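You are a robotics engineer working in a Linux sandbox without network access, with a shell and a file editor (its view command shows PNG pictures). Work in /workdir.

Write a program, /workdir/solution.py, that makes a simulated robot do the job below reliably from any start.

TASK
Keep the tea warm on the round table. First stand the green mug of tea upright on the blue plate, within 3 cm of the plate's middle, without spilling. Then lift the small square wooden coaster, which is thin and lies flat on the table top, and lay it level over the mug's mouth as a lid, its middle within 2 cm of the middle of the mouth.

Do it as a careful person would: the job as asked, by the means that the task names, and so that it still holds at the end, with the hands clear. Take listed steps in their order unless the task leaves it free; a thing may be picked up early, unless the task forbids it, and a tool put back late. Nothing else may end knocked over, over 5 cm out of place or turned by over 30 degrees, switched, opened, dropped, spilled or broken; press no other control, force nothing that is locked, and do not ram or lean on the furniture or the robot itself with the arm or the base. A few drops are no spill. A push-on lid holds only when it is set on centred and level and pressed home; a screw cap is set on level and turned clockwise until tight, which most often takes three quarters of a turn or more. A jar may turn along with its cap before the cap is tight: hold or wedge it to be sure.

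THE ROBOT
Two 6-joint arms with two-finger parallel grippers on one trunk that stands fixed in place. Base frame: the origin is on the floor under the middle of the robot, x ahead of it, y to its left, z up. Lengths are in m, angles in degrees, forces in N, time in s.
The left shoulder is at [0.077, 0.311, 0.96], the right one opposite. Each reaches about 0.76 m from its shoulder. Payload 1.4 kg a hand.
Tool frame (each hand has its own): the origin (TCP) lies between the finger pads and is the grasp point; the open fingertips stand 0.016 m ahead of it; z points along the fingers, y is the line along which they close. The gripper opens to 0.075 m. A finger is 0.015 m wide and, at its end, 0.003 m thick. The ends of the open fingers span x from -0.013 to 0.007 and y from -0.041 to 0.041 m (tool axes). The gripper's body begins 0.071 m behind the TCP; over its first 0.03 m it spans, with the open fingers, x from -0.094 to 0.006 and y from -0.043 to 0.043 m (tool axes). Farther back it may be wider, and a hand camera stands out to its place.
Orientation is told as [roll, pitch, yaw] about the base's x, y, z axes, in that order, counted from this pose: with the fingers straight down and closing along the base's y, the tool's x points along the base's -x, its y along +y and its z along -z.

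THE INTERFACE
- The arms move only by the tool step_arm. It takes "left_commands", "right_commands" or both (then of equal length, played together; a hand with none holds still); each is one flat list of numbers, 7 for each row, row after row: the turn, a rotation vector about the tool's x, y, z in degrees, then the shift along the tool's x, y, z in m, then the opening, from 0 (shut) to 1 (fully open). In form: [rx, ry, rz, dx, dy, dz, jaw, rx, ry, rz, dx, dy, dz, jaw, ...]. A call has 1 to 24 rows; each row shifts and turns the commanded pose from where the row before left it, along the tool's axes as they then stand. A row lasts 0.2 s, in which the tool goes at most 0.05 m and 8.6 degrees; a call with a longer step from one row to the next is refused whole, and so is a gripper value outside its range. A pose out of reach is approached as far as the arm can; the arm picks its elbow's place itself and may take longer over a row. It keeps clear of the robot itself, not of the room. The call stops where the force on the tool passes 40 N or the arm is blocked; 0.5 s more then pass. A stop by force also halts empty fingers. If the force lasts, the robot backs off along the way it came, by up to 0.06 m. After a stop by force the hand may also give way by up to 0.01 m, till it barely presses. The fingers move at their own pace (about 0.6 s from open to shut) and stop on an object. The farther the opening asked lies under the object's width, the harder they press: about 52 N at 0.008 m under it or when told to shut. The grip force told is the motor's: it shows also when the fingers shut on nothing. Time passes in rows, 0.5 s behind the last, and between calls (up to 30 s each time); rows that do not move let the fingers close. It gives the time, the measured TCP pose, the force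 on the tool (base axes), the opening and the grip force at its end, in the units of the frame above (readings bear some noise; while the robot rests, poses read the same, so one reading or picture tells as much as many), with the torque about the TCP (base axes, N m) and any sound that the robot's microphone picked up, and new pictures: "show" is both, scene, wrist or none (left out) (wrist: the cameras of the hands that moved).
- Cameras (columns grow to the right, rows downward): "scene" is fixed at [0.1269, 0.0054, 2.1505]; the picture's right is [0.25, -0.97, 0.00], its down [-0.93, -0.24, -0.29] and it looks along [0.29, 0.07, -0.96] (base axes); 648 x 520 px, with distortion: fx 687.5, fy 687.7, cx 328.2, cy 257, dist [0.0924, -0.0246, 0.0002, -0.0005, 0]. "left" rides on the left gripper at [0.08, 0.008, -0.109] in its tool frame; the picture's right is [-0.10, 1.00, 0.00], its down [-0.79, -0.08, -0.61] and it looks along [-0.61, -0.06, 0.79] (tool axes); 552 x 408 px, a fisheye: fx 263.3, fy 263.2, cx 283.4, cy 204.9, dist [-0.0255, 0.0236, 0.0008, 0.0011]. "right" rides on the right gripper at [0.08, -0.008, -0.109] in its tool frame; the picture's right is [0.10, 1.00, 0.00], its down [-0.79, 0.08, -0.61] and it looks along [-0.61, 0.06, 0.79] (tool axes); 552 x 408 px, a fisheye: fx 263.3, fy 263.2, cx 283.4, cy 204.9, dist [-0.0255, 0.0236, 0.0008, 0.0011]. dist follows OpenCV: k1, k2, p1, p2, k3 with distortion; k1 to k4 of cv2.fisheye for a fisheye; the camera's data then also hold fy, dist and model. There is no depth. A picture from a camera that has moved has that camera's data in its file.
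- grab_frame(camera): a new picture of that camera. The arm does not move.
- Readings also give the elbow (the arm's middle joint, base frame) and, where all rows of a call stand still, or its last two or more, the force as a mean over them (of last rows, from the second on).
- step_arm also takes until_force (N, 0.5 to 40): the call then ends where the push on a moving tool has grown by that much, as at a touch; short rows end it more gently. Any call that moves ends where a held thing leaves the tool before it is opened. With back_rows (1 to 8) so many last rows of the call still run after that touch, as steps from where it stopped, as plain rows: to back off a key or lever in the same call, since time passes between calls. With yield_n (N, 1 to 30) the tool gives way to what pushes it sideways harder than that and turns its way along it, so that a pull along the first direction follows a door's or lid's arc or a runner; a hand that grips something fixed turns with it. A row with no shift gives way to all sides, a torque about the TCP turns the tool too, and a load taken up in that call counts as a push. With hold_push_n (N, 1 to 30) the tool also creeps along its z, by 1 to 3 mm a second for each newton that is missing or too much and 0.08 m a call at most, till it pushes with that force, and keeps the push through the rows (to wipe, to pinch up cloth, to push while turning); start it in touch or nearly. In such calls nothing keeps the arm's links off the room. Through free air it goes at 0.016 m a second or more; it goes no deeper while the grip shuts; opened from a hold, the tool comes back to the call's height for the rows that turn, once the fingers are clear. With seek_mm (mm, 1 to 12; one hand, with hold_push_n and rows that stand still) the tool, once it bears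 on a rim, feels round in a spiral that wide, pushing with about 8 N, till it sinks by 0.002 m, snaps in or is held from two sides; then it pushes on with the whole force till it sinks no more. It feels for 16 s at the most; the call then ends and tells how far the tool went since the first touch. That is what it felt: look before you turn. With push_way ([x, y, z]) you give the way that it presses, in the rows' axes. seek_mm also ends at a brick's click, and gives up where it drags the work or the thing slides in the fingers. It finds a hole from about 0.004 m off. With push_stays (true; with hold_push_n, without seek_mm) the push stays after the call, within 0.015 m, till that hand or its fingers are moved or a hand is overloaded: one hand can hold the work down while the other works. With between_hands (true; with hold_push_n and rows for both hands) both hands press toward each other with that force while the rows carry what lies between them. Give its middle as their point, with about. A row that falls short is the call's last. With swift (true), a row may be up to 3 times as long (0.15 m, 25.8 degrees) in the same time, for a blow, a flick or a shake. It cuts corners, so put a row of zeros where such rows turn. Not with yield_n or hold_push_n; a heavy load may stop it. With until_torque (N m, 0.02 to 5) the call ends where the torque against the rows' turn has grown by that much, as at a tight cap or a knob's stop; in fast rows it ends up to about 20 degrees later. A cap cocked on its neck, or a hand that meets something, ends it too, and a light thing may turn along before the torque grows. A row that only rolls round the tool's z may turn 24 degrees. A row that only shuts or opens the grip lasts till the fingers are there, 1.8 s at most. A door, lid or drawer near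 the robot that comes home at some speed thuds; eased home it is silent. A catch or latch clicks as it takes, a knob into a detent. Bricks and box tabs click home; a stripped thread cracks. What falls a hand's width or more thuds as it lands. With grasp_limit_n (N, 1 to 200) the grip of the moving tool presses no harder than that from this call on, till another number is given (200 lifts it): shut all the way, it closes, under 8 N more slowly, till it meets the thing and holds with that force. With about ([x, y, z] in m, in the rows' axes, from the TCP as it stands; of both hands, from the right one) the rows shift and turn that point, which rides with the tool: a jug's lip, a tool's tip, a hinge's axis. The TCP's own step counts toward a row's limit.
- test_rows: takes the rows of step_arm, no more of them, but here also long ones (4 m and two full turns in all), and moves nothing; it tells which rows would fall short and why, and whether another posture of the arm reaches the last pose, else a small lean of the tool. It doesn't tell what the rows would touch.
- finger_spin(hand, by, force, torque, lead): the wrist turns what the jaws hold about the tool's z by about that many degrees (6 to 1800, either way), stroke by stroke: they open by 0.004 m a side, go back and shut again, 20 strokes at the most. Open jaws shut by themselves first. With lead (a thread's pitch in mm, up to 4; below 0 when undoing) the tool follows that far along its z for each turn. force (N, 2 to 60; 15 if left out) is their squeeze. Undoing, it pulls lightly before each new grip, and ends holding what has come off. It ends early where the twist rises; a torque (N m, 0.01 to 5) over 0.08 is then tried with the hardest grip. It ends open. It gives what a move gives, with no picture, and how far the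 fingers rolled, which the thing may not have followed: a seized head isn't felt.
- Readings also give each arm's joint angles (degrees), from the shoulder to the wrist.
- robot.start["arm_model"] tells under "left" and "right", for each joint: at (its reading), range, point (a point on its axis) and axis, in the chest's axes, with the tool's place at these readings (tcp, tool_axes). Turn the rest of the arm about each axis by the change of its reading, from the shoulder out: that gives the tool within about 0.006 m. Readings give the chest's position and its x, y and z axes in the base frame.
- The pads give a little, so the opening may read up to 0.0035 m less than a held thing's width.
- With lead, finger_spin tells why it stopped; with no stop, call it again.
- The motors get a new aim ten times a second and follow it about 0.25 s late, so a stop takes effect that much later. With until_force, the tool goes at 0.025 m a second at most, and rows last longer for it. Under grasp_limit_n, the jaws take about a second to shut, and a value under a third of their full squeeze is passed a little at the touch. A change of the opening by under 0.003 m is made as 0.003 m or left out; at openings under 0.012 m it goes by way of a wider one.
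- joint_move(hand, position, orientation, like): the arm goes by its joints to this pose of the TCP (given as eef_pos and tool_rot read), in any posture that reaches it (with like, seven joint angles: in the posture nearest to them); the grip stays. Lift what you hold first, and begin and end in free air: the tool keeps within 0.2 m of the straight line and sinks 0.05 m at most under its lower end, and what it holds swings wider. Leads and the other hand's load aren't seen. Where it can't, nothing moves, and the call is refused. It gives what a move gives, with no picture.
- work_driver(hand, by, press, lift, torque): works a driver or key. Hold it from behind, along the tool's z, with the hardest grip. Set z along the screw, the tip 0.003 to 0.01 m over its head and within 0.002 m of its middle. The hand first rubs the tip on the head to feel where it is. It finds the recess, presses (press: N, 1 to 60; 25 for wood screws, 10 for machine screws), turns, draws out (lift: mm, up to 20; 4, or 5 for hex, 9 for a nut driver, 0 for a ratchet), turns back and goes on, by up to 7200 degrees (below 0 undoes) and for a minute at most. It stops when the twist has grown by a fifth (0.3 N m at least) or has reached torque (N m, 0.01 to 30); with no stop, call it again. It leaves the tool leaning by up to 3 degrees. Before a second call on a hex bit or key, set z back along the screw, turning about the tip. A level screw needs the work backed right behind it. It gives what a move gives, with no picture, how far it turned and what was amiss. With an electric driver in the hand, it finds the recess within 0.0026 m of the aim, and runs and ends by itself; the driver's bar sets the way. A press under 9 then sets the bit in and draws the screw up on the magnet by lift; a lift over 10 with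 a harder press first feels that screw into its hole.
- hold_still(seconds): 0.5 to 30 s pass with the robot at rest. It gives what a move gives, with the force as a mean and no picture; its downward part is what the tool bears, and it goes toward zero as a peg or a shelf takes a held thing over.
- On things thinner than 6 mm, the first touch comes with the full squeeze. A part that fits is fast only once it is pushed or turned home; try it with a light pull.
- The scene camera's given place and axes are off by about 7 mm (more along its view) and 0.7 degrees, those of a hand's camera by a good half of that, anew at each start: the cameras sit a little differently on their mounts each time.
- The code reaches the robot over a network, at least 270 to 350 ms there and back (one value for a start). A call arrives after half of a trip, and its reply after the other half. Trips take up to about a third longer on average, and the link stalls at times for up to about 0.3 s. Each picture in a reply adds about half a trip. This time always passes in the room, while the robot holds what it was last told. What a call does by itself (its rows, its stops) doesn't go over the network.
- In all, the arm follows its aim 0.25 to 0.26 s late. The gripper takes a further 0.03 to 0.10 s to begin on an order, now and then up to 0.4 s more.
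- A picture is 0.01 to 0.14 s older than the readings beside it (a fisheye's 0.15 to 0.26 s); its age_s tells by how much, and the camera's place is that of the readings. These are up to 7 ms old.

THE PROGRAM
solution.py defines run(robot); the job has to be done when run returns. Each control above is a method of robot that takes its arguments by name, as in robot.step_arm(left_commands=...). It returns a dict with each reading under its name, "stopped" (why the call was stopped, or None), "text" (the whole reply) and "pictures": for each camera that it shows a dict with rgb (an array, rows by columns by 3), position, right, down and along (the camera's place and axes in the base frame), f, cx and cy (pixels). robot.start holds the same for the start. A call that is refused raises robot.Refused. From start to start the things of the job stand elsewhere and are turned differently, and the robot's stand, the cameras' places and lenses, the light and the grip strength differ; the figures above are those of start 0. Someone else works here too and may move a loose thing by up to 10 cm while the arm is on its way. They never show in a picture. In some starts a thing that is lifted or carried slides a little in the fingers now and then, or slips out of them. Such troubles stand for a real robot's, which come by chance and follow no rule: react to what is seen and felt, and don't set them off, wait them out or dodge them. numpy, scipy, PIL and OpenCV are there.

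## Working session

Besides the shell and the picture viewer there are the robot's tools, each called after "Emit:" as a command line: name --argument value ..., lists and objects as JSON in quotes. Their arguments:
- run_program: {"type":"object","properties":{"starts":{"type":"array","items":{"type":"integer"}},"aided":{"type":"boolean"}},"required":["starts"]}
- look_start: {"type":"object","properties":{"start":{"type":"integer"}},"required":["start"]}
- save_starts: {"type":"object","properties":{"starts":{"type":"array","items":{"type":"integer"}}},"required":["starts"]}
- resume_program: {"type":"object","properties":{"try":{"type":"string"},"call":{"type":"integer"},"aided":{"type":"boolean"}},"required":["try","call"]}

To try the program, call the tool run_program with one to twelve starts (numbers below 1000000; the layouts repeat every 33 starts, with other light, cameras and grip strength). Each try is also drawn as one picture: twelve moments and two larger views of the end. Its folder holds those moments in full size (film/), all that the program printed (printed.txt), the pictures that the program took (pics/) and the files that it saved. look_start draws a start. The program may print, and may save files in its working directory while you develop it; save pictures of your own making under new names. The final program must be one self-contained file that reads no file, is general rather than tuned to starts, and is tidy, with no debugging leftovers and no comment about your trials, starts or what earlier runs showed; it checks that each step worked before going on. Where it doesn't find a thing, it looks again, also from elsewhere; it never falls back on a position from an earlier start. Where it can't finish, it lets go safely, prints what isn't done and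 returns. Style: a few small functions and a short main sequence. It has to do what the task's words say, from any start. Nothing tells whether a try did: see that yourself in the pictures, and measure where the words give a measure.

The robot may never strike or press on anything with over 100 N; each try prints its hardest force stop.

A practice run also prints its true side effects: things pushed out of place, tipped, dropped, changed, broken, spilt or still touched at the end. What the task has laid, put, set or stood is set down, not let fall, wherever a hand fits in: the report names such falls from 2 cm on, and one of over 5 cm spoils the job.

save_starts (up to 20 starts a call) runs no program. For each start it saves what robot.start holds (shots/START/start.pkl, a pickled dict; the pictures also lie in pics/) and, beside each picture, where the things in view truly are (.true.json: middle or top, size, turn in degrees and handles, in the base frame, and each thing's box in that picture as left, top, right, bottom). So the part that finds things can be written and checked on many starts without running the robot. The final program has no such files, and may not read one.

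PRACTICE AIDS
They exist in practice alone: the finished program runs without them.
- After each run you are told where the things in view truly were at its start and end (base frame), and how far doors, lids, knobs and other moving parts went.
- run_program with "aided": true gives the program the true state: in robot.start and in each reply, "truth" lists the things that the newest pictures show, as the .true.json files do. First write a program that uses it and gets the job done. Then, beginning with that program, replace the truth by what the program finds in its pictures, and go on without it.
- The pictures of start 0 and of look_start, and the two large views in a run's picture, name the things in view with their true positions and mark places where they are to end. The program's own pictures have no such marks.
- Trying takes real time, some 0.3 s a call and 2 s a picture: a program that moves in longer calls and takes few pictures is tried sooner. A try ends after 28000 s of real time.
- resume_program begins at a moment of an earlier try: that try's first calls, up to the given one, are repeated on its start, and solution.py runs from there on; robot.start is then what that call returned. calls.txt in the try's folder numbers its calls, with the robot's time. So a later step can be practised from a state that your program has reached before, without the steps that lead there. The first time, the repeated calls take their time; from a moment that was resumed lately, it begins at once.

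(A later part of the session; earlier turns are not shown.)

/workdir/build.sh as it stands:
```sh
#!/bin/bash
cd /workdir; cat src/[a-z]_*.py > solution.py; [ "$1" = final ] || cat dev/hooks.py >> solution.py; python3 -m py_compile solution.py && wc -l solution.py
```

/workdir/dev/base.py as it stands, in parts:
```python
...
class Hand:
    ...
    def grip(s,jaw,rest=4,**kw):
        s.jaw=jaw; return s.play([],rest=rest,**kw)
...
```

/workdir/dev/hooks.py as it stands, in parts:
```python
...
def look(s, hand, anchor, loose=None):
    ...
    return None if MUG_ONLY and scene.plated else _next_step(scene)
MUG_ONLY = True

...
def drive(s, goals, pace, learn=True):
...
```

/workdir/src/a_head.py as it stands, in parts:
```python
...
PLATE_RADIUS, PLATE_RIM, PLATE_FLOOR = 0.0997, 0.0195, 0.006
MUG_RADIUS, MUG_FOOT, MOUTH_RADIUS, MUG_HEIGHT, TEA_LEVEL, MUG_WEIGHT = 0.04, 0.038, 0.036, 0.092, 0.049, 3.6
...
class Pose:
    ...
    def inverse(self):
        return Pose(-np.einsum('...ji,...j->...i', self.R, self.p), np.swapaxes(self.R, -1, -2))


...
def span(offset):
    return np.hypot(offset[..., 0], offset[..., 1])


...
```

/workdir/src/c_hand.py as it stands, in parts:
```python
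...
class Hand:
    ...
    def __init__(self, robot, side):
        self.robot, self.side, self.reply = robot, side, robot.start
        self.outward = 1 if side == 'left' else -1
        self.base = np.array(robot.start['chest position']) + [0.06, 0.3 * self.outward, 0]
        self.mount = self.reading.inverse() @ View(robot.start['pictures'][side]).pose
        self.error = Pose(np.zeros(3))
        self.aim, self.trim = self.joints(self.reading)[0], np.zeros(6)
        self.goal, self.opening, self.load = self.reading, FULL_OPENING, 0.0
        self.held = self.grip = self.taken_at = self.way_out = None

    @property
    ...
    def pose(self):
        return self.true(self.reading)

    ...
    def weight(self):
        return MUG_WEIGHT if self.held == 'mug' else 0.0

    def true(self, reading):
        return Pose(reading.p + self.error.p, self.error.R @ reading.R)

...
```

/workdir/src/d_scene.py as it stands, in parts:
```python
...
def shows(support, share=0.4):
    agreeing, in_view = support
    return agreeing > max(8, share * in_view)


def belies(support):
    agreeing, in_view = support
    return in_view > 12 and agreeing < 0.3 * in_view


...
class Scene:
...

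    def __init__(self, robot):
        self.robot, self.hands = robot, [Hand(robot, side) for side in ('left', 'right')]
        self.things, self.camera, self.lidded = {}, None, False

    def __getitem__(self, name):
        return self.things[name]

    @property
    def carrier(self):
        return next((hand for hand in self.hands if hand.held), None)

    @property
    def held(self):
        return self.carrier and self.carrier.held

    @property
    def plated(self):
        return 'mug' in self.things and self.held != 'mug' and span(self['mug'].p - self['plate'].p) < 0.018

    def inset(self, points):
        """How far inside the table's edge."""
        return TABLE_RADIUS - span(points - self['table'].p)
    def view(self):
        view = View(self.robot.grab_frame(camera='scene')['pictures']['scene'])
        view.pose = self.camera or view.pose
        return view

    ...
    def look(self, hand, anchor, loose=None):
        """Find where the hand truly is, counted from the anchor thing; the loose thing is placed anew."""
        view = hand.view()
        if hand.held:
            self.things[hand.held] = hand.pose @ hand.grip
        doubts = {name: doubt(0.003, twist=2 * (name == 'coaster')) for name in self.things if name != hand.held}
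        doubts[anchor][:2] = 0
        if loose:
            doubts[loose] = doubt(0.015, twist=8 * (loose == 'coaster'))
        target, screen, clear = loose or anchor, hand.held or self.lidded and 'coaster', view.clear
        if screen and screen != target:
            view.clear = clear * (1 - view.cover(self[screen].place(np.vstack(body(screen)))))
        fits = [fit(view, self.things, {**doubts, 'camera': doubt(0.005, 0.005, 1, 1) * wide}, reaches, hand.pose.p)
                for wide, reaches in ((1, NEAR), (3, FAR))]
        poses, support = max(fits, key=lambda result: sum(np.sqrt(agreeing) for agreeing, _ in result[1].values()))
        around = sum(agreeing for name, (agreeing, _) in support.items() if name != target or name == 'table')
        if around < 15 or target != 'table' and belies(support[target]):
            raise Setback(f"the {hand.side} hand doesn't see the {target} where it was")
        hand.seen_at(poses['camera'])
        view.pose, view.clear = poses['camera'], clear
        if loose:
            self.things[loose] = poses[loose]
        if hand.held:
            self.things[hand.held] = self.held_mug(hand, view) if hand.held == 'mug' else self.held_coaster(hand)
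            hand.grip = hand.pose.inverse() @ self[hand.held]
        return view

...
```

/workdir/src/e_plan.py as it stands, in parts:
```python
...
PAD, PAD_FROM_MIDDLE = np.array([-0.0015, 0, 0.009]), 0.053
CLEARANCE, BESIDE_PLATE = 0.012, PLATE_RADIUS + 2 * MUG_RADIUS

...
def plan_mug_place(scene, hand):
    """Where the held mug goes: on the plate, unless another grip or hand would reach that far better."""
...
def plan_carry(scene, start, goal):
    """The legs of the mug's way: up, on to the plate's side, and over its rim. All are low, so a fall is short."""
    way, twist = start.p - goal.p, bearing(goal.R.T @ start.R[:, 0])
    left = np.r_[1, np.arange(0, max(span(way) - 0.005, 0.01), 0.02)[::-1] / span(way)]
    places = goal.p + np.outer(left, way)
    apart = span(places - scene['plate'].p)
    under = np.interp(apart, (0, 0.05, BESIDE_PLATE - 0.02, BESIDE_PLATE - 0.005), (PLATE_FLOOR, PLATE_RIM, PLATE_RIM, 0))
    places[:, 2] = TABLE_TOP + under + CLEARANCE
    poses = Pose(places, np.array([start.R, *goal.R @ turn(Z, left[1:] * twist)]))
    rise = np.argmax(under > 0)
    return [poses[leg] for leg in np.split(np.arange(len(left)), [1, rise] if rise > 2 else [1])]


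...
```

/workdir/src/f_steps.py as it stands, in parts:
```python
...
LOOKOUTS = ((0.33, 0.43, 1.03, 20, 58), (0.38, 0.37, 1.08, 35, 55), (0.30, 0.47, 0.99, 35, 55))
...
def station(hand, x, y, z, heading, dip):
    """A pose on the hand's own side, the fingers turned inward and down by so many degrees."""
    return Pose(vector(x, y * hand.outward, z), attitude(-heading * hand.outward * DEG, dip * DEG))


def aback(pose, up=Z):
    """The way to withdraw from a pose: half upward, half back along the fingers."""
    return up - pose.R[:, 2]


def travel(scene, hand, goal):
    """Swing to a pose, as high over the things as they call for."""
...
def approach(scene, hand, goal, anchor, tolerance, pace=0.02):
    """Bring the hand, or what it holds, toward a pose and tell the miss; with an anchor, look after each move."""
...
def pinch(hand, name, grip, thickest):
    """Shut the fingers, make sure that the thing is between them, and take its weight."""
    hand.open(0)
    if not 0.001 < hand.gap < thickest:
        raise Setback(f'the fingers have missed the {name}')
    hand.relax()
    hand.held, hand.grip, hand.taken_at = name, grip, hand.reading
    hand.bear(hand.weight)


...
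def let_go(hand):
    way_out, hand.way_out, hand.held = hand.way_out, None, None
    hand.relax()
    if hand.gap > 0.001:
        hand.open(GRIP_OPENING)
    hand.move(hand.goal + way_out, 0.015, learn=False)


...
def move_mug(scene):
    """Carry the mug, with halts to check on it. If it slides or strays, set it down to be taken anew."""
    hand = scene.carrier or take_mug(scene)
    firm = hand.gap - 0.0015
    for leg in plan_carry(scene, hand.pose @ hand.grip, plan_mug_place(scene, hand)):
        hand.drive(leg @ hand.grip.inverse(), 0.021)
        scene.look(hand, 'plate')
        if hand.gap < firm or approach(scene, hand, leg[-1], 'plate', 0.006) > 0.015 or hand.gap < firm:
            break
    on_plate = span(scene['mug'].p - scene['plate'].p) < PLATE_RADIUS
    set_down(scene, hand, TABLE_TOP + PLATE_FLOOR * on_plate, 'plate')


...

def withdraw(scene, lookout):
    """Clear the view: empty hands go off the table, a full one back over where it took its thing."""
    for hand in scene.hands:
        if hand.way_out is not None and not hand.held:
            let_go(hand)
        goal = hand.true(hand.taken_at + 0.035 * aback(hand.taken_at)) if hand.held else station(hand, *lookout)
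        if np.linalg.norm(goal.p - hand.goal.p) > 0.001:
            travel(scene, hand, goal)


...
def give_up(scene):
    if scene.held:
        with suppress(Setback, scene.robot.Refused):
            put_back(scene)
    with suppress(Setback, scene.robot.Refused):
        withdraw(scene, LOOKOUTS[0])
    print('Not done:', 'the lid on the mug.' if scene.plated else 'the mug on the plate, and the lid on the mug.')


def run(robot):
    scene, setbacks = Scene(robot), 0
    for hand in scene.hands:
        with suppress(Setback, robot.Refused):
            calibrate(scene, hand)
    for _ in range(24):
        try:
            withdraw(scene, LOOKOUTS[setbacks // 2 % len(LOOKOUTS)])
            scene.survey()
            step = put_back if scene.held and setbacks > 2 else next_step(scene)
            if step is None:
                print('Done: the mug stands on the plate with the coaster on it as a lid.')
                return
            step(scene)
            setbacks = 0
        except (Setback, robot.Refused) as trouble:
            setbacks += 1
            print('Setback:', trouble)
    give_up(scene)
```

```bash
cd /workdir; ls runs | tail -20; ls runs/026_start18; cat runs/026_start18/printed.txt | tail -30; grep -v "^ *[0-9]* t.* picture" runs/026_start18/dev.txt | cut -c1-230 | sed -n 1,70p
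```

```text
025_start31
025_start4
025_start5
025_start6
025_start7
025_start9
026_start12
026_start17
026_start18
026_start19
026_start21
026_start23
026_start24
026_start25
026_start29
026_start31
026_start32
026_start9
027_start18
027_start6
calls.txt
dev.txt
film
film.png
log.pkl
moves.pkl
pics
printed.txt
solution.py
Setback: the left hand doesn't see the plate where it was
Setback: the mug has left the fingers
Setback: the left hand doesn't see the plate where it was
Setback: the left hand doesn't see the plate where it was
  1 t3 l travel/drive/drive [ 459  221 1002] miss [-1  1  2] F [6.2, -1.0, 2.7] gap 0.0750 trim [0. 0. 0. 0. 0. 0.]  q [-11.3  27.7 -25.8 163.7  -0.9   3.8]
   CAL left [ 2  0 -5] [0. 0. 0.] {'fingers': (np.float64(81.28498176018103), np.float64(86.41634860749939))}
  3 t7 r travel/drive/drive [ 460 -220 1002] miss [0 0 2] F [-8.9, -2.8, -5.6] gap 0.0750 trim [0. 0. 0. 0. 0. 0.]  q [ 11.4  28.  -26.4 164.    0.6  -3.3]
   CAL right [ 1 -1 -1] [-0.1  0.   0.1] {'fingers': (np.float64(82.39557746259368), np.float64(87.62593994228814))}
  5 t12 l travel/drive/drive [ 330  430 1032] miss [-1  0  2] F [1.3, 2.2, 1.9] gap 0.0750 trim [0. 0. 0. 0. 0. 0.]  q [ 33.6  -6.6  10.6 155.1 -25.   48.8]
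  6 t15 r travel/drive/drive [ 331 -432 1032] miss [ 1 -2  2] F [0.3, -0.3, 1.7] gap 0.0750 trim [0. 0. 0. 0. 0. 0.]  q [-33.4  -6.2  10.1 155.   24.5 -48.7]
SURVEY {'table': ([978, -5, 780], 0), 'plate': ([507, -29, 780], 0), 'mug': ([578, 234, 780], -90), 'coaster': ([577, -243, 780], 66)} inset 123 t274/324 p88/88 m32/34 c51/56
TRUTH {'green mug': ([0.562, 0.2, 0.826], -90.0, 0), 'waffle plate': ([0.491, -0.047, 0.786], 0.0, None), 'wooden coaster': ([0.562, -0.262, 0.783], 156.0, 0)}
  8 t19 l travel/drive/drive [549 271 971] miss [ 0 -1  3] F [-4.2, 0.8, -2.2] gap 0.0400 trim [0. 0. 0. 0. 0. 0.]  q [ -3.2  28.6 -16.1 135.1  -1.    1.7]
   look 009_left mug err [14 16  0] [ 1.1 -0.4  0.5] chg [14 16  0] miss [14 15  3] [ 1.1 -0.8  0.3] t175/258 p43/43 m117/135 c18/18|t176/258 p43/43 m119/135 c18/18  
 10 t22 l travel/drive/drive [558 272 940] miss [0 1 0] F [-0.6, -0.3, 0.7] gap 0.0400 trim [0. 0. 0. 0. 0. 0.]  q [ -4.8  28.5  -9.3 129.3  -1.3   0.2]
   look 011_left mug err [15 17  0] [ 1.2 -0.4  0.6] chg [1 1 0] miss [1 2 0] [0.1 0.1 0. ] t168/246 p46/46 m121/139 c19/20|t168/246 p46/46 m121/139 c19/20  
 12 t25 l move/drive/drive [565 272 909] miss [-1  1  0] F [0.2, 0.4, 2.0] gap 0.0400 trim [0. 0. 0. 0. 0. 0.]  q [ -4.8  31.1  -6.1 123.2  -1.5   0.1]
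   look 013_left mug err [15 17  0] [ 1.2 -0.3  0.6] chg [0 0 1] miss [-1  1  1] [ 0.1  0.1 -0. ] t165/207 p41/41 m107/133 c16/16|t165/207 p41/41 m107/133 c16/16  
 14 t28 l move/drive/drive [581 270 858] miss [0 1 1] F [-0.5, 0.5, 1.6] gap 0.0400 trim [-0.1  0.1 -0.1  0.   0.  -0.1]  q [ -4.8  37.6  -4.2 114.7  -1.5   0.1]
   look 015_left mug err [15 17  1] [ 1.2 -0.3  0.7] chg [0 0 0] miss [0 1 1] [ 0.1 -0.   0. ] t148/175 p30/30 m83/113 c7/7|t148/175 p30/30 m83/113 c7/7  
 16 t32 l pinch/pinch/open [581 271 858] miss [0 2 1] F [0.0, 0.2, 2.9] gap 0.0074 trim [-0.1  0.2 -0.2  0.1  0.  -0.1]  q [ -4.9  37.6  -4.3 114.8  -1.    0.1]
 17 t33 l pinch/pinch/relax [582 271 859] miss [0 0 0] F [2.6, 0.4, 0.2] gap 0.0074 trim [0. 0. 0. 0. 0. 0.]  q [ -4.9  37.5  -4.2 114.7  -0.9   0.1]
 18 t34 l move/drive/drive [582 271 859] miss [1 0 1] F [-8.4, 1.1, -4.6] gap 0.0074 trim [0. 0. 0. 0. 0. 0.]  q [ -4.9  37.6  -4.4 114.9  -0.9   0.1]
NOTE dip 58 gap 0.0074
 19 t36 l move_mug/drive/drive [579 272 865] miss [-3  1 -4] F [1.2, -0.7, -10.2] gap 0.0074 trim [0. 0. 0. 0. 0. 0.]  q [ -4.8  37.2  -5.6 117.4  -1.    0.1]
   look 020_left plate err [13 16 -2] [ 1.4 -0.2  0.8] chg [-2 -1 -3] miss [-5  0 -6] [0.1 1.1 0.2] t148/177 p33/33 c7/7|t147/176 p33/33 c7/7|m72/95|m73/96|m31/99|m60/107|m34/63|m35/63 held [573 234 787] tilt [-0.  1.] grip [ 40 -
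 21 t38 l move/drive/drive [584 273 875] miss [1 1 5] F [-7.9, 2.1, -3.2] gap 0.0074 trim [-0.  -0.1 -0.  -0.2  0.  -0. ]  q [ -5.   37.4  -8.7 119.5   0.6   1. ]
   look 022_left plate err [12 16 -1] [ 1.3 -0.3  1.1] chg [0 1 1] miss [0 2 3] [ 0.2 -0.3  0.3] t148/182 p30/30 c5/5|t147/182 p30/30 c5/5|m75/95|m75/95|m59/107|m59/107|m34/67|m33/63 held [580 239 795] tilt [-0.6 -0.6] grip [ 40 -
 23 t42 l move_mug/drive/drive [563 178 867] miss [-2 -1 -2] F [3.0, -0.3, -3.8] gap 0.0068 trim [-0.1  0.1  0.  -0.3 -0.  -0.1]  q [-15.7  38.1  -8.1 119.4  -0.1   0.8]
   look 024_left plate err [13 19  0] [ 1.5 -0.4  0.7] chg [1 3 1] miss [-1  2 -1] [ 0.1  0.3 -0.5] t184/236 p53/53 c30/39|t184/237 p53/53 c31/39|m72/97|m72/97|m62/106|m61/106|m29/62|m29/62 held [558 144 789] tilt [-1.7  0.7] grip
 25 t47 l move_mug/drive/drive [548  22 896] miss [21 19 18] F [-8.8, 10.0, -2.2] gap 0.0034 trim [-0.   0.1 -0.  -0.4  0.  -0. ]  q [-33.6  48.4 -31.6 131.2   4.6   2.6]
   look 026_left plate err [13 19  0] [ 1.5 -0.4  0.7] chg [0 0 0] miss [17 13 17] [ 1.3 -4.1  1.3] t70/137 p0/53 c12/23|t70/139 p0/54 c13/23 held [530 -14 813] tilt [-4.1 -1.4] grip [ 36 -40  69] 
Setback: the left hand doesn't see the plate where it was
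 27 t52 l travel/drive/drive [559 276 917] miss [-2  1 -6] F [6.2, 0.5, -3.2] gap 0.0031 trim [0. 0. 0. 0. 0. 0.]  q [ -4.8  30.3  -6.8 125.5  -0.8   0.4]
SURVEY {'table': ([978, -5, 780], 0), 'plate': ([460, -120, 780], 0), 'mug': ([530, -14, 813], -119), 'coaster': ([577, -243, 780], 66)} inset 123 p87/87 c40/56
TRUTH {'green mug': ([0.55, 0.208, 0.852], -77.0, 6), 'waffle plate': ([0.445, -0.139, 0.786], -13.0, None), 'wooden coaster': ([0.562, -0.262, 0.783], 156.0, 0)}
 29 t54 l move_mug/drive/drive [566 276 887] miss [ 7  0 17] F [2.6, 1.5, 3.8] gap 0.0031 trim [0. 0. 0. 0. 0. 0.]  q [ -4.8  31.6  -1.1 116.3  -0.6   0.5]
   look 030_left plate err [11 14 -1] [ 1.3 -0.4  1.4] chg [-2 -5 -1] miss [ 4 -5 16] [-0.1 -2.3  0.7] t148/188 p4/3 c11/11|t149/186 p5/4 c10/10|m26/98|m81/113|m29/104|m29/104|m30/75|m30/75 held [567 238 782] tilt [-0.5 -1.6] grip
 31 t57 l move/drive/drive [552 275 887] miss [-3 -1 -7] F [7.9, -1.8, -4.9] gap 0.0031 trim [ 0.   0.5  0.4 -0.1 -0.1 -0. ]  q [ -3.2  28.2   4.7 112.5  -4.2   0.7]
   look 032_left plate err [10 12 -3] [ 1.3 -0.2  1.1] chg [ 0 -1 -2] miss [-3 -3 -9] [-0.2  1.  -0.3] t153/189 p14/14 c14/17|t153/190 p14/14 c14/17|m98/114|m99/114|m34/111|m52/122|m28/116|m38/76 held [558 237 780] tilt [-1.2 -1.1
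 33 t60 l move/drive/drive [552 277 892] miss [-2  0 -3] F [10.5, -0.7, -4.1] gap 0.0031 trim [ 0.1  0.3  0.2  0.1 -0.   0.1]  q [ -2.   27.2   4.8 112.8  -6.4   0.5]
   look 034_left plate err [10 12 -3] [ 1.3 -0.3  1.1] chg [ 0  0 -1] miss [-2  1 -4] [ 0.3  0.7 -0.1] t154/193 p15/15 c14/18|t154/193 p15/15 c14/18|m101/114|m101/114|m50/121|m60/122|m29/116|m39/77 held [558 240 787] tilt [-1.7 -0
 35 t62 l move/drive/drive [551 277 891] miss [-2  0 -4] F [2.1, -1.7, -6.0] gap 0.0031 trim [ 0.1  0.2  0.2 -0.1 -0.1 -0. ]  q [ -1.7  27.1   5.1 112.6  -7.1   0.4]
   look 036_left plate err [11 12 -3] [ 1.3 -0.2  1.1] chg [0 0 0] miss [-2  0 -4] [ 0.4  0.7 -0.2] t156/195 p17/17 c14/19|t156/195 p17/17 c14/19|m96/114|m96/114|m60/122|m61/122|m31/117|m40/77 held [558 238 788] tilt [-1.8  0.5] g
 38 t69 l move_mug/drive/drive [532 103 915] miss [-1 -1  0] F [1.6, -1.0, 0.8] gap 0.0000 trim [0. 0. 0. 0. 0. 0.]  q [-23.3  28.4  -1.1 114.3  -0.9  -8.2]
Setback: the mug has left the fingers
 39 t70 l withdraw/let_go/relax [532 104 915] miss [0 0 0] F [1.4, -0.7, -1.0] gap 0.0000 trim [0. 0. 0. 0. 0. 0.]  q [-23.3  28.3  -1.  114.2  -1.   -8.2]
 40 t72 l move/drive/drive [514 106 982] miss [1 1 3] F [-5.1, 2.7, -3.9] gap 0.0000 trim [0. 0. 0. 0. 0. 0.]  q [-23.9  22.3  -7.6 126.6  -0.8  -8.5]
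 41 t75 l travel/drive/drive [ 380  370 1081] miss [0 0 1] F [0.7, -1.2, -0.6] gap 0.0000 trim [0. 0. 0. 0. 0. 0.]  q [ 20.1  -1.2  -5.9 165.6 -29.3  50. ]
 42 t77 r travel/drive/drive [ 380 -373 1079] miss [ 0 -3 -1] F [-2.3, 1.6, -2.8] gap 0.0750 trim [0. 0. 0. 0. 0. 0.]  q [-20.9   1.4  -7.6 164.5  27.5 -50.2]
SURVEY {'table': ([978, -5, 780], 0), 'plate': ([460, -120, 780], 0), 'mug': ([530, 139, 780], -87), 'coaster': ([577, -243, 780], 65)} inset 123 m28/33 p87/87 m28/33 c41/56
TRUTH {'green mug': ([0.515, 0.105, 0.826], -88.0, 0), 'waffle plate': ([0.445, -0.139, 0.786], -13.0, None), 'wooden coaster': ([0.562, -0.262, 0.783], 156.0, 0)}
 44 t81 l travel/drive/drive [509 182 971] miss [0 0 3] F [-3.3, 1.2, -0.3] gap 0.0400 trim [0. 0. 0. 0. 0. 0.]  q [-15.7  20.8  -5.7 132.4  -2.6   1.4]
   look 045_left mug err [13 17  1] [ 1.2 -0.7  0.7] chg [2 5 4] miss [2 5 7] [-0.3 -0.8 -0.6] t215/350 p67/66 m108/131 c24/35|t215/350 p67/66 m107/131 c24/35  
 46 t84 l travel/drive/drive [518 180 944] miss [0 1 3] F [-2.8, 1.0, -0.5] gap 0.0400 trim [0. 0. 0. 0. 0. 0.]  q [-16.5  23.5  -2.4 127.   -1.8   0.7]
   look 047_left mug err [14 17  1] [ 1.2 -0.7  0.7] chg [1 0 0] miss [1 1 3] [ 0.1 -0.3 -0.3] t214/336 p61/61 m101/139 c24/36|t214/336 p61/61 m98/139 c24/36  
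 48 t87 l move/drive/drive [526 178 909] miss [0 1 0] F [1.0, 0.6, 1.7] gap 0.0400 trim [0. 0. 0. 0. 0. 0.]  q [-16.6  26.6   1.  120.4  -1.5   0.2]
   look 049_left mug err [14 17  1] [ 1.2 -0.7  0.7] chg [1 0 0] miss [0 1 0] [ 0.1 -0.2  0. ] t204/294 p54/54 m94/134 c22/37|t205/294 p54/54 m95/134 c22/37  
 50 t90 l move/drive/drive [539 174 857] miss [-1  1  0] F [-1.7, 1.8, 1.2] gap 0.0400 trim [-0.   0.1 -0.2  0.2 -0.1 -0. ]  q [-16.6  33.5   2.8 112.3  -1.5   0.2]
   look 051_left mug err [14 18  1] [ 1.3 -0.6  0.7] chg [0 0 0] miss [-1  1  0] [0.3 0.2 0.1] t160/197 p45/45 m74/111 c17/38|t160/197 p45/45 m75/111 c17/38  
 52 t94 l pinch/pinch/open [539 175 857] miss [-1  2  0] F [-1.7, -0.9, 1.5] gap 0.0068 trim [-0.   0.1 -0.2  0.1 -0.1 -0.1]  q [-16.7  33.4   2.9 112.2  -1.2   0.2]
 53 t95 l pinch/pinch/relax [539 175 858] miss [0 0 0] F [2.1, 0.2, 1.1] gap 0.0068 trim [0. 0. 0. 0. 0. 0.]  q [-16.6  33.4   2.9 112.2  -1.1   0.2]
 54 t96 l move/drive/drive [540 175 858] miss [1 0 1] F [-5.0, 1.1, -5.0] gap 0.0068 trim [0. 0. 0. 0. 0. 0.]  q [-16.6  33.4   2.7 112.3  -1.3   0.2]
NOTE dip 58 gap 0.0068
 55 t98 l move_mug/drive/drive [537 176 866] miss [-3  1 -4] F [1.9, -0.4, -6.5] gap 0.0068 trim [0. 0. 0. 0. 0. 0.]  q [-16.6  32.7   1.9 114.5  -1.2   0.1]
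   look 056_left plate err [14 19  0] [ 1.4 -0.4  0.5] chg [ 0  2 -2] miss [-3  2 -5] [ 0.4  0.7 -0.2] t176/216 p46/46 c17/38|t176/216 p46/46 c17/38|m69/95|m69/95|m36/100|m56/101|m27/63|m32/64 held [526 142 787] tilt [ 1.  -0.2] g
 57 t102 l move_mug/drive/drive [519  89 868] miss [-2  1 -1] F [-7.8, 4.2, -4.4] gap 0.0065 trim [ 0.  -0.1 -0.2 -0.  -0.   0. ]  q [-27.3  35.1  -2.8 115.8   0.6  -2.2]
   look 058_left plate err [14 20  1] [ 1.5 -0.6  0.4] chg [0 1 1] miss [-2  3  1] [ 0.3 -0.1 -0.2] t137/205 p63/63 c17/33|t138/205 p63/63 c17/33|m74/96|m74/96|m33/99|m62/101|m32/63|m32/64 held [504  57 794] tilt [-1.  1.] grip [ 
 59 t106 l move_mug/drive/drive [484 -93 874] miss [1 1 0] F [-7.7, 7.8, -5.6] gap 0.0062 trim [-0.  -0.  -0.3 -0.1 -0.1 -0.1]  q [-45.6  57.8 -44.3 135.4   2.7  -4.5]
   look 060_left plate err [14 20  1] [ 1.5 -0.6  0.4] chg [0 0 0] miss [1 1 1] [-0.1 -0.1  0.1] t11/45 p59/57 c0/0|t11/45 p59/57 c0/0 held [ 461 -119  799] tilt [-0.1  0.1] grip [ 39 -38  64] 
Setback: the left hand doesn't see the plate where it was
 61 t111 l travel/drive/drive [520 186 919] miss [-1  3 -3] F [1.9, -0.2, -3.3] gap 0.0050 trim [0. 0. 0. 0. 0. 0.]  q [-16.5  25.7  -0.3 124.   -0.7   0.3]
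SURVEY {'table': ([978, -5, 780], 0), 'plate': ([460, -120, 780], 0), 'mug': ([461, -119, 799], -110), 'coaster': ([577, -243, 780], 65)} inset 123 p87/87 c43/56
TRUTH {'green mug': ([0.498, 0.113, 0.884], -91.0, 3), 'waffle plate': ([0.445, -0.139, 0.786], -13.0, None), 'wooden coaster': ([0.562, -0.262, 0.783], 156.0, 0)}
```

```bash
cd /workdir; cat dev/rep.py; cat dev/sub.py; cat dev/t36.py; cat dev/t34.py
```

```text
"""summary of a batch from dev.txt"""
import sys,glob,re
for d in sorted(glob.glob('/workdir/runs/%03d_*'%int(sys.argv[1]))):
    L=open(d+'/dev.txt').read().split('\n')
    z=[]; gap=None; last=None
    for l in L:
        m=re.search(r'gap ([\d.]+)',l)
        if m: gap=float(m[1])*1000
        m=re.search(r'held \[ *(-?\d+) +(-?\d+) +(\d+)\]',l)
        if m:
            if last is None or abs(gap-last)>0.35: z.append('g%.1f'%gap); last=gap
            z.append(str(int(m[3])-780))
        m=re.search(r'inset (-?[\d.]+)$',l)
        if m and ' table ' in l: z.append('i'+m[1].split('.')[0])
        if l.startswith('Setback'): z.append('['+l[9:]+']')
        if l.startswith('NOTE'): z.append('<'+l[5:]+'>'); last=gap
        if l.startswith('SURVEY'): z.append('|')
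        if l.startswith(('Done','Not')): z.append(l[:8])
    print(d[18:],' '.join(z))
def sub(p,*pairs):
    s=open(p).read()
    for a,b in pairs:
        assert s.count(a)==1,(p,a,s.count(a))
        s=s.replace(a,b)
    open(p,'w').write(s)
import sys; sys.path.insert(0,'/workdir/dev')
from lib import *
sc={'plate':Pose(vector(0.6,0,0.78))}
for s,g in (((0.6,0.3),(0.6,0)),((0.6,0.21),(0.6,0)),((0.6,0.178),(0.6,0)),((0.6,0.145),(0.6,0)),((0.6,0.03),(0.6,0)),((0.6,0.003),(0.6,0)),((0.6,0.33),(0.6,0.18)),((0.6,0.22),(0.42,0))):
    print(s,g)
    for leg in plan_carry(sc,Pose(vector(*s,0.78)),Pose(vector(*g,0.78))):
        print('   ',' '.join('%d/%d'%(1000*span(p-sc['plate'].p),round(1000*(p[2]-0.78))) for p in leg.p))
import glob,re,sys
import numpy as np
rows=[]
for d in sorted(glob.glob('/workdir/runs/0*_*')):
    if int(d[14:17])<int(sys.argv[1]): continue
    try: L=open(d+'/dev.txt').read().split('\n')
    except: continue
    cur=None; gap=0; side=''
    for l in L:
        m=re.search(r't\d+ ([lr]) .*gap ([\d.]+)',l)
        if m: gap=float(m[2])*1000; side=m[1]
        m=re.match(r'NOTE dip (\d+) gap ([\d.]+)',l)
        if m: cur=dict(run=d[14:],dip=int(m[1]),g0=float(m[2])*1000,side=side,seq=[],lost=False); rows.append(cur)
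        m=re.search(r'held \[.*\] tilt \[(.*)\] grip \[ *(-?\d+) +(-?\d+) +(-?\d+)\]',l)
        if m and cur: cur['seq'].append((gap,int(m[2]),int(m[4]),np.hypot(*map(float,m[1].split()))))
        if 'mug has left' in l and cur: cur['lost']=True
        if l.startswith('SURVEY'): cur=None
for r in sorted(rows,key=lambda r:r['dip']):
    s=r['seq']
    out=[];last=None
    for g,x,z,t in s:
        if last is None or abs(g-last[0])>0.25 or abs(z-last[1])>3: out.append('%.1f/%d'%(g,z)); last=g,z
        else: out.append('.')
    print('%-12s %s dip %d g0 %.1f '%(r['run'],r['side'],r['dip'],r['g0']),' '.join(out),'LOST' if r['lost'] else '')
```

```bash
cd /workdir; python3 dev/t34.py 20 | cut -c1-200; python3 dev/t36.py; grep -E "look 02[046]_|look 0[56]._" runs/026_start18/dev.txt | sed 's/.*held/held/'
```

```text
020_start9   r dip 24 g0 9.2  9.0/40 . . . . . 
022_start9   r dip 24 g0 9.2  9.2/38 . . 
022_start9   r dip 24 g0 3.4  3.4/41 . . . . 
023_start25  l dip 24 g0 3.8  3.5/43 . 3.2/45 . . . 3.5/48 . LOST
023_start25  l dip 24 g0 6.4  6.1/41 5.8/41 . . . 3.5/49 . . 
021_start31  r dip 25 g0 9.2  7.8/49 . . 7.1/53 . 
021_start9   r dip 25 g0 7.6  7.6/42 . . 
021_start9   r dip 25 g0 8.3  7.3/42 . . . . 
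023_start19  r dip 25 g0 6.5  6.3/43 . . . . . . . . . . . 
023_start23  l dip 25 g0 7.2  7.0/40 LOST
023_start23  l dip 25 g0 5.8  5.8/42 . 5.4/45 4.3/46 . . . 
025_start9   r dip 25 g0 8.9  8.9/40 . . . . 
020_start31  r dip 27 g0 7.7  7.4/44 . . . LOST
024_start9   r dip 27 g0 7.9  7.2/50 . . . . . 
025_start9   r dip 27 g0 8.5  7.5/50 7.0/53 . . 
026_start9   r dip 27 g0 8.3  8.1/41 . . . . . 
021_start31  r dip 28 g0 8.2  8.0/41 . . 
024_start31  r dip 28 g0 8.2  8.2/47 . . . . . 
021_start24  l dip 29 g0 7.1  6.8/47 6.5/54 6.2/55 . . 
021_start24  l dip 31 g0 8.7  8.7/44 8.4/44 . . 
023_start22  l dip 31 g0 8.6  8.6/42 . . . . 
023_start21  l dip 33 g0 7.0  7.0/48 . . . 5.9/54 . 
021_start5   l dip 34 g0 8.0  7.7/46 . . . . 
023_start0   l dip 34 g0 8.2  8.2/46 . . . . . . 
023_start1   l dip 34 g0 8.6  8.6/45 . . . . . 
023_start21  l dip 34 g0 9.0  9.0/46 . 10.9/51 3.9/52 . 
025_start19  r dip 35 g0 8.0  8.0/47 . . . . . . . . 
024_start19  r dip 36 g0 9.3  9.3/45 . . . . . . . . . . . . . . . 
024_start25  l dip 36 g0 8.7  8.7/46 . . . . . . . 
026_start17  r dip 36 g0 7.4  7.4/51 . . . 
026_start25  l dip 36 g0 8.4  8.4/47 . . . . . 
027_start18  l dip 36 g0 7.4  7.4/56 . 
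027_start6   l dip 36 g0 8.6  8.6/49 . . . 
027_start6   l dip 36 g0 7.4  7.4/54 . . . 
023_start21  l dip 37 g0 7.4  7.4/50 . . LOST
023_start27  l dip 37 g0 8.3  8.3/47 . . . . . . 
024_start23  l dip 37 g0 7.9  7.9/49 . . . . . 
024_start31  r dip 37 g0 7.0  7.0/50 . . 5.8/55 . 5.8/59 5.8/63 
024_start31  r dip 37 g0 8.6  8.6/49 . . . . . 
025_start31  r dip 37 g0 7.0  6.2/65 LOST
025_start31  r dip 37 g0 7.9  7.1/57 . . 5.9/63 4.6/66 
026_start19  r dip 37 g0 6.7  6.7/53 . . . . . . . . . . . . . 
026_start23  l dip 37 g0 7.0  7.0/50 . . . . . 
026_start31  r dip 37 g0 7.2  7.2/50 . 6.0/52 . . . 
027_start18  l dip 37 g0 8.4  8.4/54 . 7.4/59 7.4/63 
024_start31  r dip 38 g0 8.6  8.6/51 . LOST
020_start29  r dip 39 g0 8.3  8.3/54 . . . . 
023_start30  l dip 39 g0 8.4  8.4/49 . . . . . . 
021_start20  l dip 40 g0 8.3  8.3/49 . 7.4/53 
023_start2   l dip 42 g0 8.4  8.4/51 . . . . . . 
026_start21  l dip 42 g0 8.2  8.2/52 . . . . . 
026_start24  l dip 42 g0 8.1  8.1/52 . . . . . 
023_start32  l dip 43 g0 8.4  8.3/50 . . 7.9/51 . . 
021_start5   l dip 44 g0 8.4  8.4/56 . . . 
022_start12  l dip 45 g0 8.6  8.6/53 . . . 
024_start30  l dip 45 g0 7.6  7.6/53 . . . . . . . . 
021_start20  r dip 46 g0 8.5  8.5/56 . . 
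022_start12  l dip 46 g0 9.0   LOST
022_start12  l dip 46 g0 7.4   LOST
022_start12  l dip 46 g0 8.5  8.5/52 . . LOST
023_start32  l dip 46 g0 8.0  8.0/52 . . LOST
024_start17  r dip 46 g0 7.4  7.4/54 . . . 
027_start6   l dip 47 g0 8.3  8.3/54 . . . 
020_start31  l dip 48 g0 8.4  8.4/55 . . . . . . 
021_start31  l dip 48 g0 8.3  8.3/56 . . LOST
021_start9   l dip 48 g0 7.6  7.6/56 . . . . . . . . . 
022_start9   l dip 48 g0 7.3  7.3/57 . . . . . . . 
025_start5   l dip 48 g0 7.3  7.3/55 . . . . 
027_start18  l dip 48 g0 6.8  7.7/60 3.4/60 . . . . 3.1/60 . 3.4/60 
020_start12  l dip 49 g0 8.3  8.3/54 . . . . . . 
020_start9   l dip 49 g0 7.2  7.2/55 . . . . . . . . . . 
021_start12  l dip 49 g0 8.3  7.8/57 . . . . 
022_start12  l dip 49 g0 8.2  8.2/54 . . . LOST
025_start12  l dip 50 g0 7.7  7.7/57 . . . . 6.7/58 . 
026_start12  l dip 50 g0 7.8  10.9/72 3.2/71 
026_start12  l dip 50 g0 7.0  7.0/55 . . . . 
020_start29  l dip 51 g0 7.9  7.9/57 . . . . . . 7.6/57 
024_start9   l dip 51 g0 7.3  7.3/57 . . . . . . . 
025_start9   l dip 51 g0 7.5  7.5/57 . . . . . . . 
021_start3   l dip 52 g0 9.0  8.6/52 . . . 
026_start32  l dip 52 g0 6.8  6.8/58 . . . . . . . . 
026_start9   l dip 52 g0 7.3  7.3/56 . . . 
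024_start29  r dip 53 g0 6.3  6.3/62 . . . . . 
025_start4   l dip 53 g0 7.0  7.0/62 . . . . . 
026_start29  r dip 53 g0 6.3  6.3/60 . . . . 
021_start31  l dip 54 g0 7.0  7.0/63 . . . 
027_start18  l dip 54 g0 7.7  7.7/67 . . . 
027_start18  l dip 54 g0 5.6  5.6/70 . 3.7/77 . 
021_start31  l dip 55 g0 7.9  10.8/72 3.6/72 . . . . 
025_start31  l dip 55 g0 7.6  7.6/64 . . . . . . . 
024_start31  l dip 56 g0 7.7  7.7/63 . . . . . . 
026_start31  l dip 56 g0 7.7  7.7/63 . . 7.1/68 . 
027_start6   l dip 56 g0 7.7  7.7/65 . . . 
027_start6   l dip 56 g0 7.7  7.7/64 . . . 
025_start6   l dip 57 g0 6.4  6.4/64 . . . . . 
027_start18  l dip 57 g0 6.5  6.5/64 . . 
027_start6   l dip 57 g0 6.4  6.4/64 . . . . 
027_start6   l dip 57 g0 7.0  7.0/70 . . 
020_start18  l dip 58 g0 7.4  7.4/64 . . . . . . 
020_start3   l dip 58 g0 7.8  7.8/63 . . . . 
021_start18  l dip 58 g0 7.4  7.4/65 . . . 7.1/68 
021_start3   l dip 58 g0 7.8  7.8/63 . . . 
022_start18  l dip 58 g0 7.7  7.7/64 . . . 7.1/66 
023_start3   l dip 58 g0 7.8  7.8/64 . . . . . 
024_start17  l dip 58 g0 7.0  7.0/61 . . . . . 
024_start29  l dip 58 g0 7.6  7.6/63 . . . . . . . . 
025_start7   l dip 58 g0 7.6  7.6/66 . . . . . 7.1/69 . . 
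026_start17  l dip 58 g0 6.3  6.3/63 . . . . 
026_start18  l dip 58 g0 7.4  7.4/65 . 6.8/69 3.4/69 
026_start18  l dip 58 g0 6.8  6.8/66 6.5/64 6.2/64 
026_start18  l dip 58 g0 6.5  5.9/67 5.6/67 5.0/70 4.3/70 
026_start18  r dip 58 g0 6.5  6.5/63 . . . 
026_start29  l dip 58 g0 7.6  7.6/63 . 7.3/63 . . . 
027_start18  l dip 58 g0 6.8  6.8/65 . 4.7/72 . 
027_start18  l dip 58 g0 7.1  7.1/66 . . 5.0/71 . 
027_start18  l dip 58 g0 6.2  6.2/64 . . . 
027_start6   l dip 58 g0 6.7  6.7/64 . . 
027_start6   l dip 58 g0 7.7  7.7/65 . . . 
027_start6   l dip 58 g0 8.0  8.0/59 . 7.7/59 
022_start18  l dip 60 g0 7.7  7.7/67 . . . 
027_start6   l dip 66 g0 7.4  7.4/74 . . 
027_start18  l dip 68 g0 6.8  6.5/72 5.6/74 . 
(0.6, 0.3) (0.6, 0)
    300/12
    280/12 260/12 240/12 220/12 200/12 180/12
    160/31 140/31 120/31 100/31 80/31 60/31 40/29 20/23 0/18
(0.6, 0.21) (0.6, 0)
    210/12
    200/12 180/12
    160/31 140/31 120/31 100/31 80/31 60/31 40/29 20/23 0/18
(0.6, 0.178) (0.6, 0)
    178/12
    160/31 140/31 120/31 100/31 80/31 60/31 40/29 20/23 0/18
(0.6, 0.145) (0.6, 0)
    145/31
    120/31 100/31 80/31 60/31 40/29 20/23 0/18
(0.6, 0.03) (0.6, 0)
    30/26
    20/23 0/18
(0.6, 0.003) (0.6, 0)
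    3/19
    0/18
(0.6, 0.33) (0.6, 0.18)
    330/12
    320/12 300/12 280/12 260/12 240/12 219/12 199/12 180/12
(0.6, 0.22) (0.42, 0)
    220/12
    201/12 187/12 175/12
    163/26 154/31 146/31 141/31 139/31 140/31 143/31 149/31 157/31 168/21 180/12
held [573 234 787] tilt [-0.  1.] grip [ 40 -38  65] 
held [558 144 789] tilt [-1.7  0.7] grip [ 36 -40  69] 
held [530 -14 813] tilt [-4.1 -1.4] grip [ 36 -40  69] 
   look 051_left mug err [14 18  1] [ 1.3 -0.6  0.7] chg [0 0 0] miss [-1  1  0] [0.3 0.2 0.1] t160/197 p45/45 m74/111 c17/38|t160/197 p45/45 m75/111 c17/38  
held [526 142 787] tilt [ 1.  -0.2] grip [ 39 -37  66] 
held [504  57 794] tilt [-1.  1.] grip [ 39 -38  64] 
held [ 461 -119  799] tilt [-0.1  0.1] grip [ 39 -38  64] 
```

```bash
cd /workdir; cp -r src old/src_027; python3 - <<'E'
import sys; sys.path.insert(0,'/workdir/dev'); from sub import sub
sub('src/c_hand.py',
("        self.held = self.grip = self.taken_at = self.way_out = None\n",
 "        self.held = self.grip = self.taken_at = self.taken_gap = self.way_out = None\n"),
("    @property\n    def weight(self):",
 "    @property\n    def firm(self):\n        \"\"\"The fingers come together as a curved wall slides out of them.\"\"\"\n        return self.gap > self.taken_gap - 0.0015\n\n    @property\n    def weight(self):"))
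sub('src/d_scene.py',
("        if around < 15 or target != 'table' and belies(support[target]):\n",
 "        as_expected = shows(support[target], 0.7) and span(poses['camera'].p - view.pose.p) < 0.01\n"
 "        if around < 15 and not as_expected or target != 'table' and belies(support[target]):\n"))
sub('src/e_plan.py',
("    left = np.r_[1, np.arange(0, max(span(way) - 0.005, 0.01), 0.02)[::-1] / span(way)]\n",
 "    length = max(span(way), 0.015)\n    left = np.r_[1, np.arange(0, length - 0.005, 0.02)[::-1] / length]\n"),
("    under = np.interp(apart, (0, 0.05, BESIDE_PLATE - 0.02, BESIDE_PLATE - 0.005), (PLATE_FLOOR, PLATE_RIM, PLATE_RIM, 0))\n",
 "    rim = PLATE_RIM + ROOM_TO_SLIDE\n"
 "    under = np.interp(apart, (0, 0.06, BESIDE_PLATE - 0.02, BESIDE_PLATE - 0.005), (PLATE_FLOOR, rim, rim, 0))\n"),
("CLEARANCE, BESIDE_PLATE = 0.012, PLATE_RADIUS + 2 * MUG_RADIUS", "CLEARANCE, ROOM_TO_SLIDE, BESIDE_PLATE = 0.012, 0.006, PLATE_RADIUS + 2 * MUG_RADIUS"))
sub('src/f_steps.py',
("    hand.held, hand.grip, hand.taken_at = name, grip, hand.reading\n",
 "    hand.held, hand.grip, hand.taken_at, hand.taken_gap = name, grip, hand.reading, hand.gap\n"),
("""    firm = hand.gap - 0.0015
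    for leg in plan_carry(scene, hand.pose @ hand.grip, plan_mug_place(scene, hand)):
        hand.drive(leg @ hand.grip.inverse(), 0.021)
        scene.look(hand, 'plate')
        if hand.gap < firm or approach(scene, hand, leg[-1], 'plate', 0.006) > 0.015 or hand.gap < firm:
            break
""","""    hand.load = hand.weight
    for leg in plan_carry(scene, hand.pose @ hand.grip, plan_mug_place(scene, hand)):
        if hand.firm:
            hand.drive(leg @ hand.grip.inverse(), 0.023)
        scene.look(hand, 'plate')
        if not hand.firm or approach(scene, hand, leg[-1], 'plate', 0.006) > 0.015:
            break
"""),
("""def withdraw(scene, lookout):
    \"\"\"Clear the view: empty hands go off the table, a full one back over where it took its thing.\"\"\"
    for hand in scene.hands:
        if hand.way_out is not None and not hand.held:
            let_go(hand)
        goal = hand.true(hand.taken_at + 0.035 * aback(hand.taken_at)) if hand.held else station(hand, *lookout)
        if np.linalg.norm(goal.p - hand.goal.p) > 0.001:
            travel(scene, hand, goal)
""","""def withdraw(scene, setbacks=0):
    \"\"\"Take empty hands out of the view. If that doesn't help, they go elsewhere and a full one goes back.\"\"\"
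    for hand in scene.hands:
        goal = station(hand, *LOOKOUTS[setbacks // 2 % len(LOOKOUTS)])
        if hand.held:
            goal = hand.true(hand.taken_at + 0.035 * aback(hand.taken_at)) if setbacks > 1 else hand.goal
        elif hand.way_out is not None:
            let_go(hand)
        if np.linalg.norm(goal.p - hand.goal.p) > 0.001:
            travel(scene, hand, goal)
"""),
("        withdraw(scene, LOOKOUTS[0])\n","        withdraw(scene)\n"),
("            withdraw(scene, LOOKOUTS[setbacks // 2 % len(LOOKOUTS)])\n","            withdraw(scene, setbacks)\n"))
sub('dev/hooks.py',("MUG_ONLY = True","MUG_ONLY = False"))
E
./build.sh; python3 dev/t36.py; awk 'length>120{print FILENAME": "FNR": "$0}' src/*.py
```

```text
1287 solution.py
(0.6, 0.3) (0.6, 0)
    300/12
    280/12 260/12 240/12 220/12 200/12 180/12
    160/37 140/37 120/37 100/37 80/37 60/37 40/31 20/24 0/18
(0.6, 0.21) (0.6, 0)
    210/12
    200/12 180/12
    160/37 140/37 120/37 100/37 80/37 60/37 40/31 20/24 0/18
(0.6, 0.178) (0.6, 0)
    178/12
    160/37 140/37 120/37 100/37 80/37 60/37 40/31 20/24 0/18
(0.6, 0.145) (0.6, 0)
    145/37
    120/37 100/37 80/37 60/37 40/31 20/24 0/18
(0.6, 0.03) (0.6, 0)
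    30/28
    20/24 0/18
(0.6, 0.003) (0.6, 0)
    3/19
    0/18
(0.6, 0.33) (0.6, 0.18)
    330/12
    320/12 300/12 280/12 260/12 240/12 219/12 199/12 180/12
(0.6, 0.22) (0.42, 0)
    220/12
    201/12 187/12 175/12
    163/31 154/37 146/37 141/37 139/37 140/37 143/37 149/37 157/37 168/23 180/12
src/b_vision.py: 113:     rgb, own, clear, mug = (sample(image, track) for image in (view.rgb, view.colour[name], view.clear, view.colour['mug']))
src/b_vision.py: 214:         scores.append(cv2.filter2D(image, -1, inner / inner.sum() - outer / outer.sum(), borderType=cv2.BORDER_CONSTANT))
src/c_hand.py: 3: LINKS = (((0, 0, 0), Z), ((0.02, 0, 0), Y), ((0, 0, 0.264), Y), ((0.245, 0, 0.06), Y), ((0, 0, 0.074), -X), ((0, 0, 0), Z))
src/c_hand.py: 23:             for part in (0, 0.25, 0.6, 1) for corner in (fingers[:, 1:4:2] * (1 - part) + fingers[:, 5::2] * part).reshape(-1, 3)]
src/c_hand.py: 118:                 excess = max(np.linalg.norm(steps.p, axis=1).max() / pace, np.linalg.norm(turns, axis=1).max() / (200 * pace))
src/c_hand.py: 139:         position, orientation, like = (self.reply[self.side + key] for key in ('_eef_pos', '_tool_rot', '_joint angles'))
```

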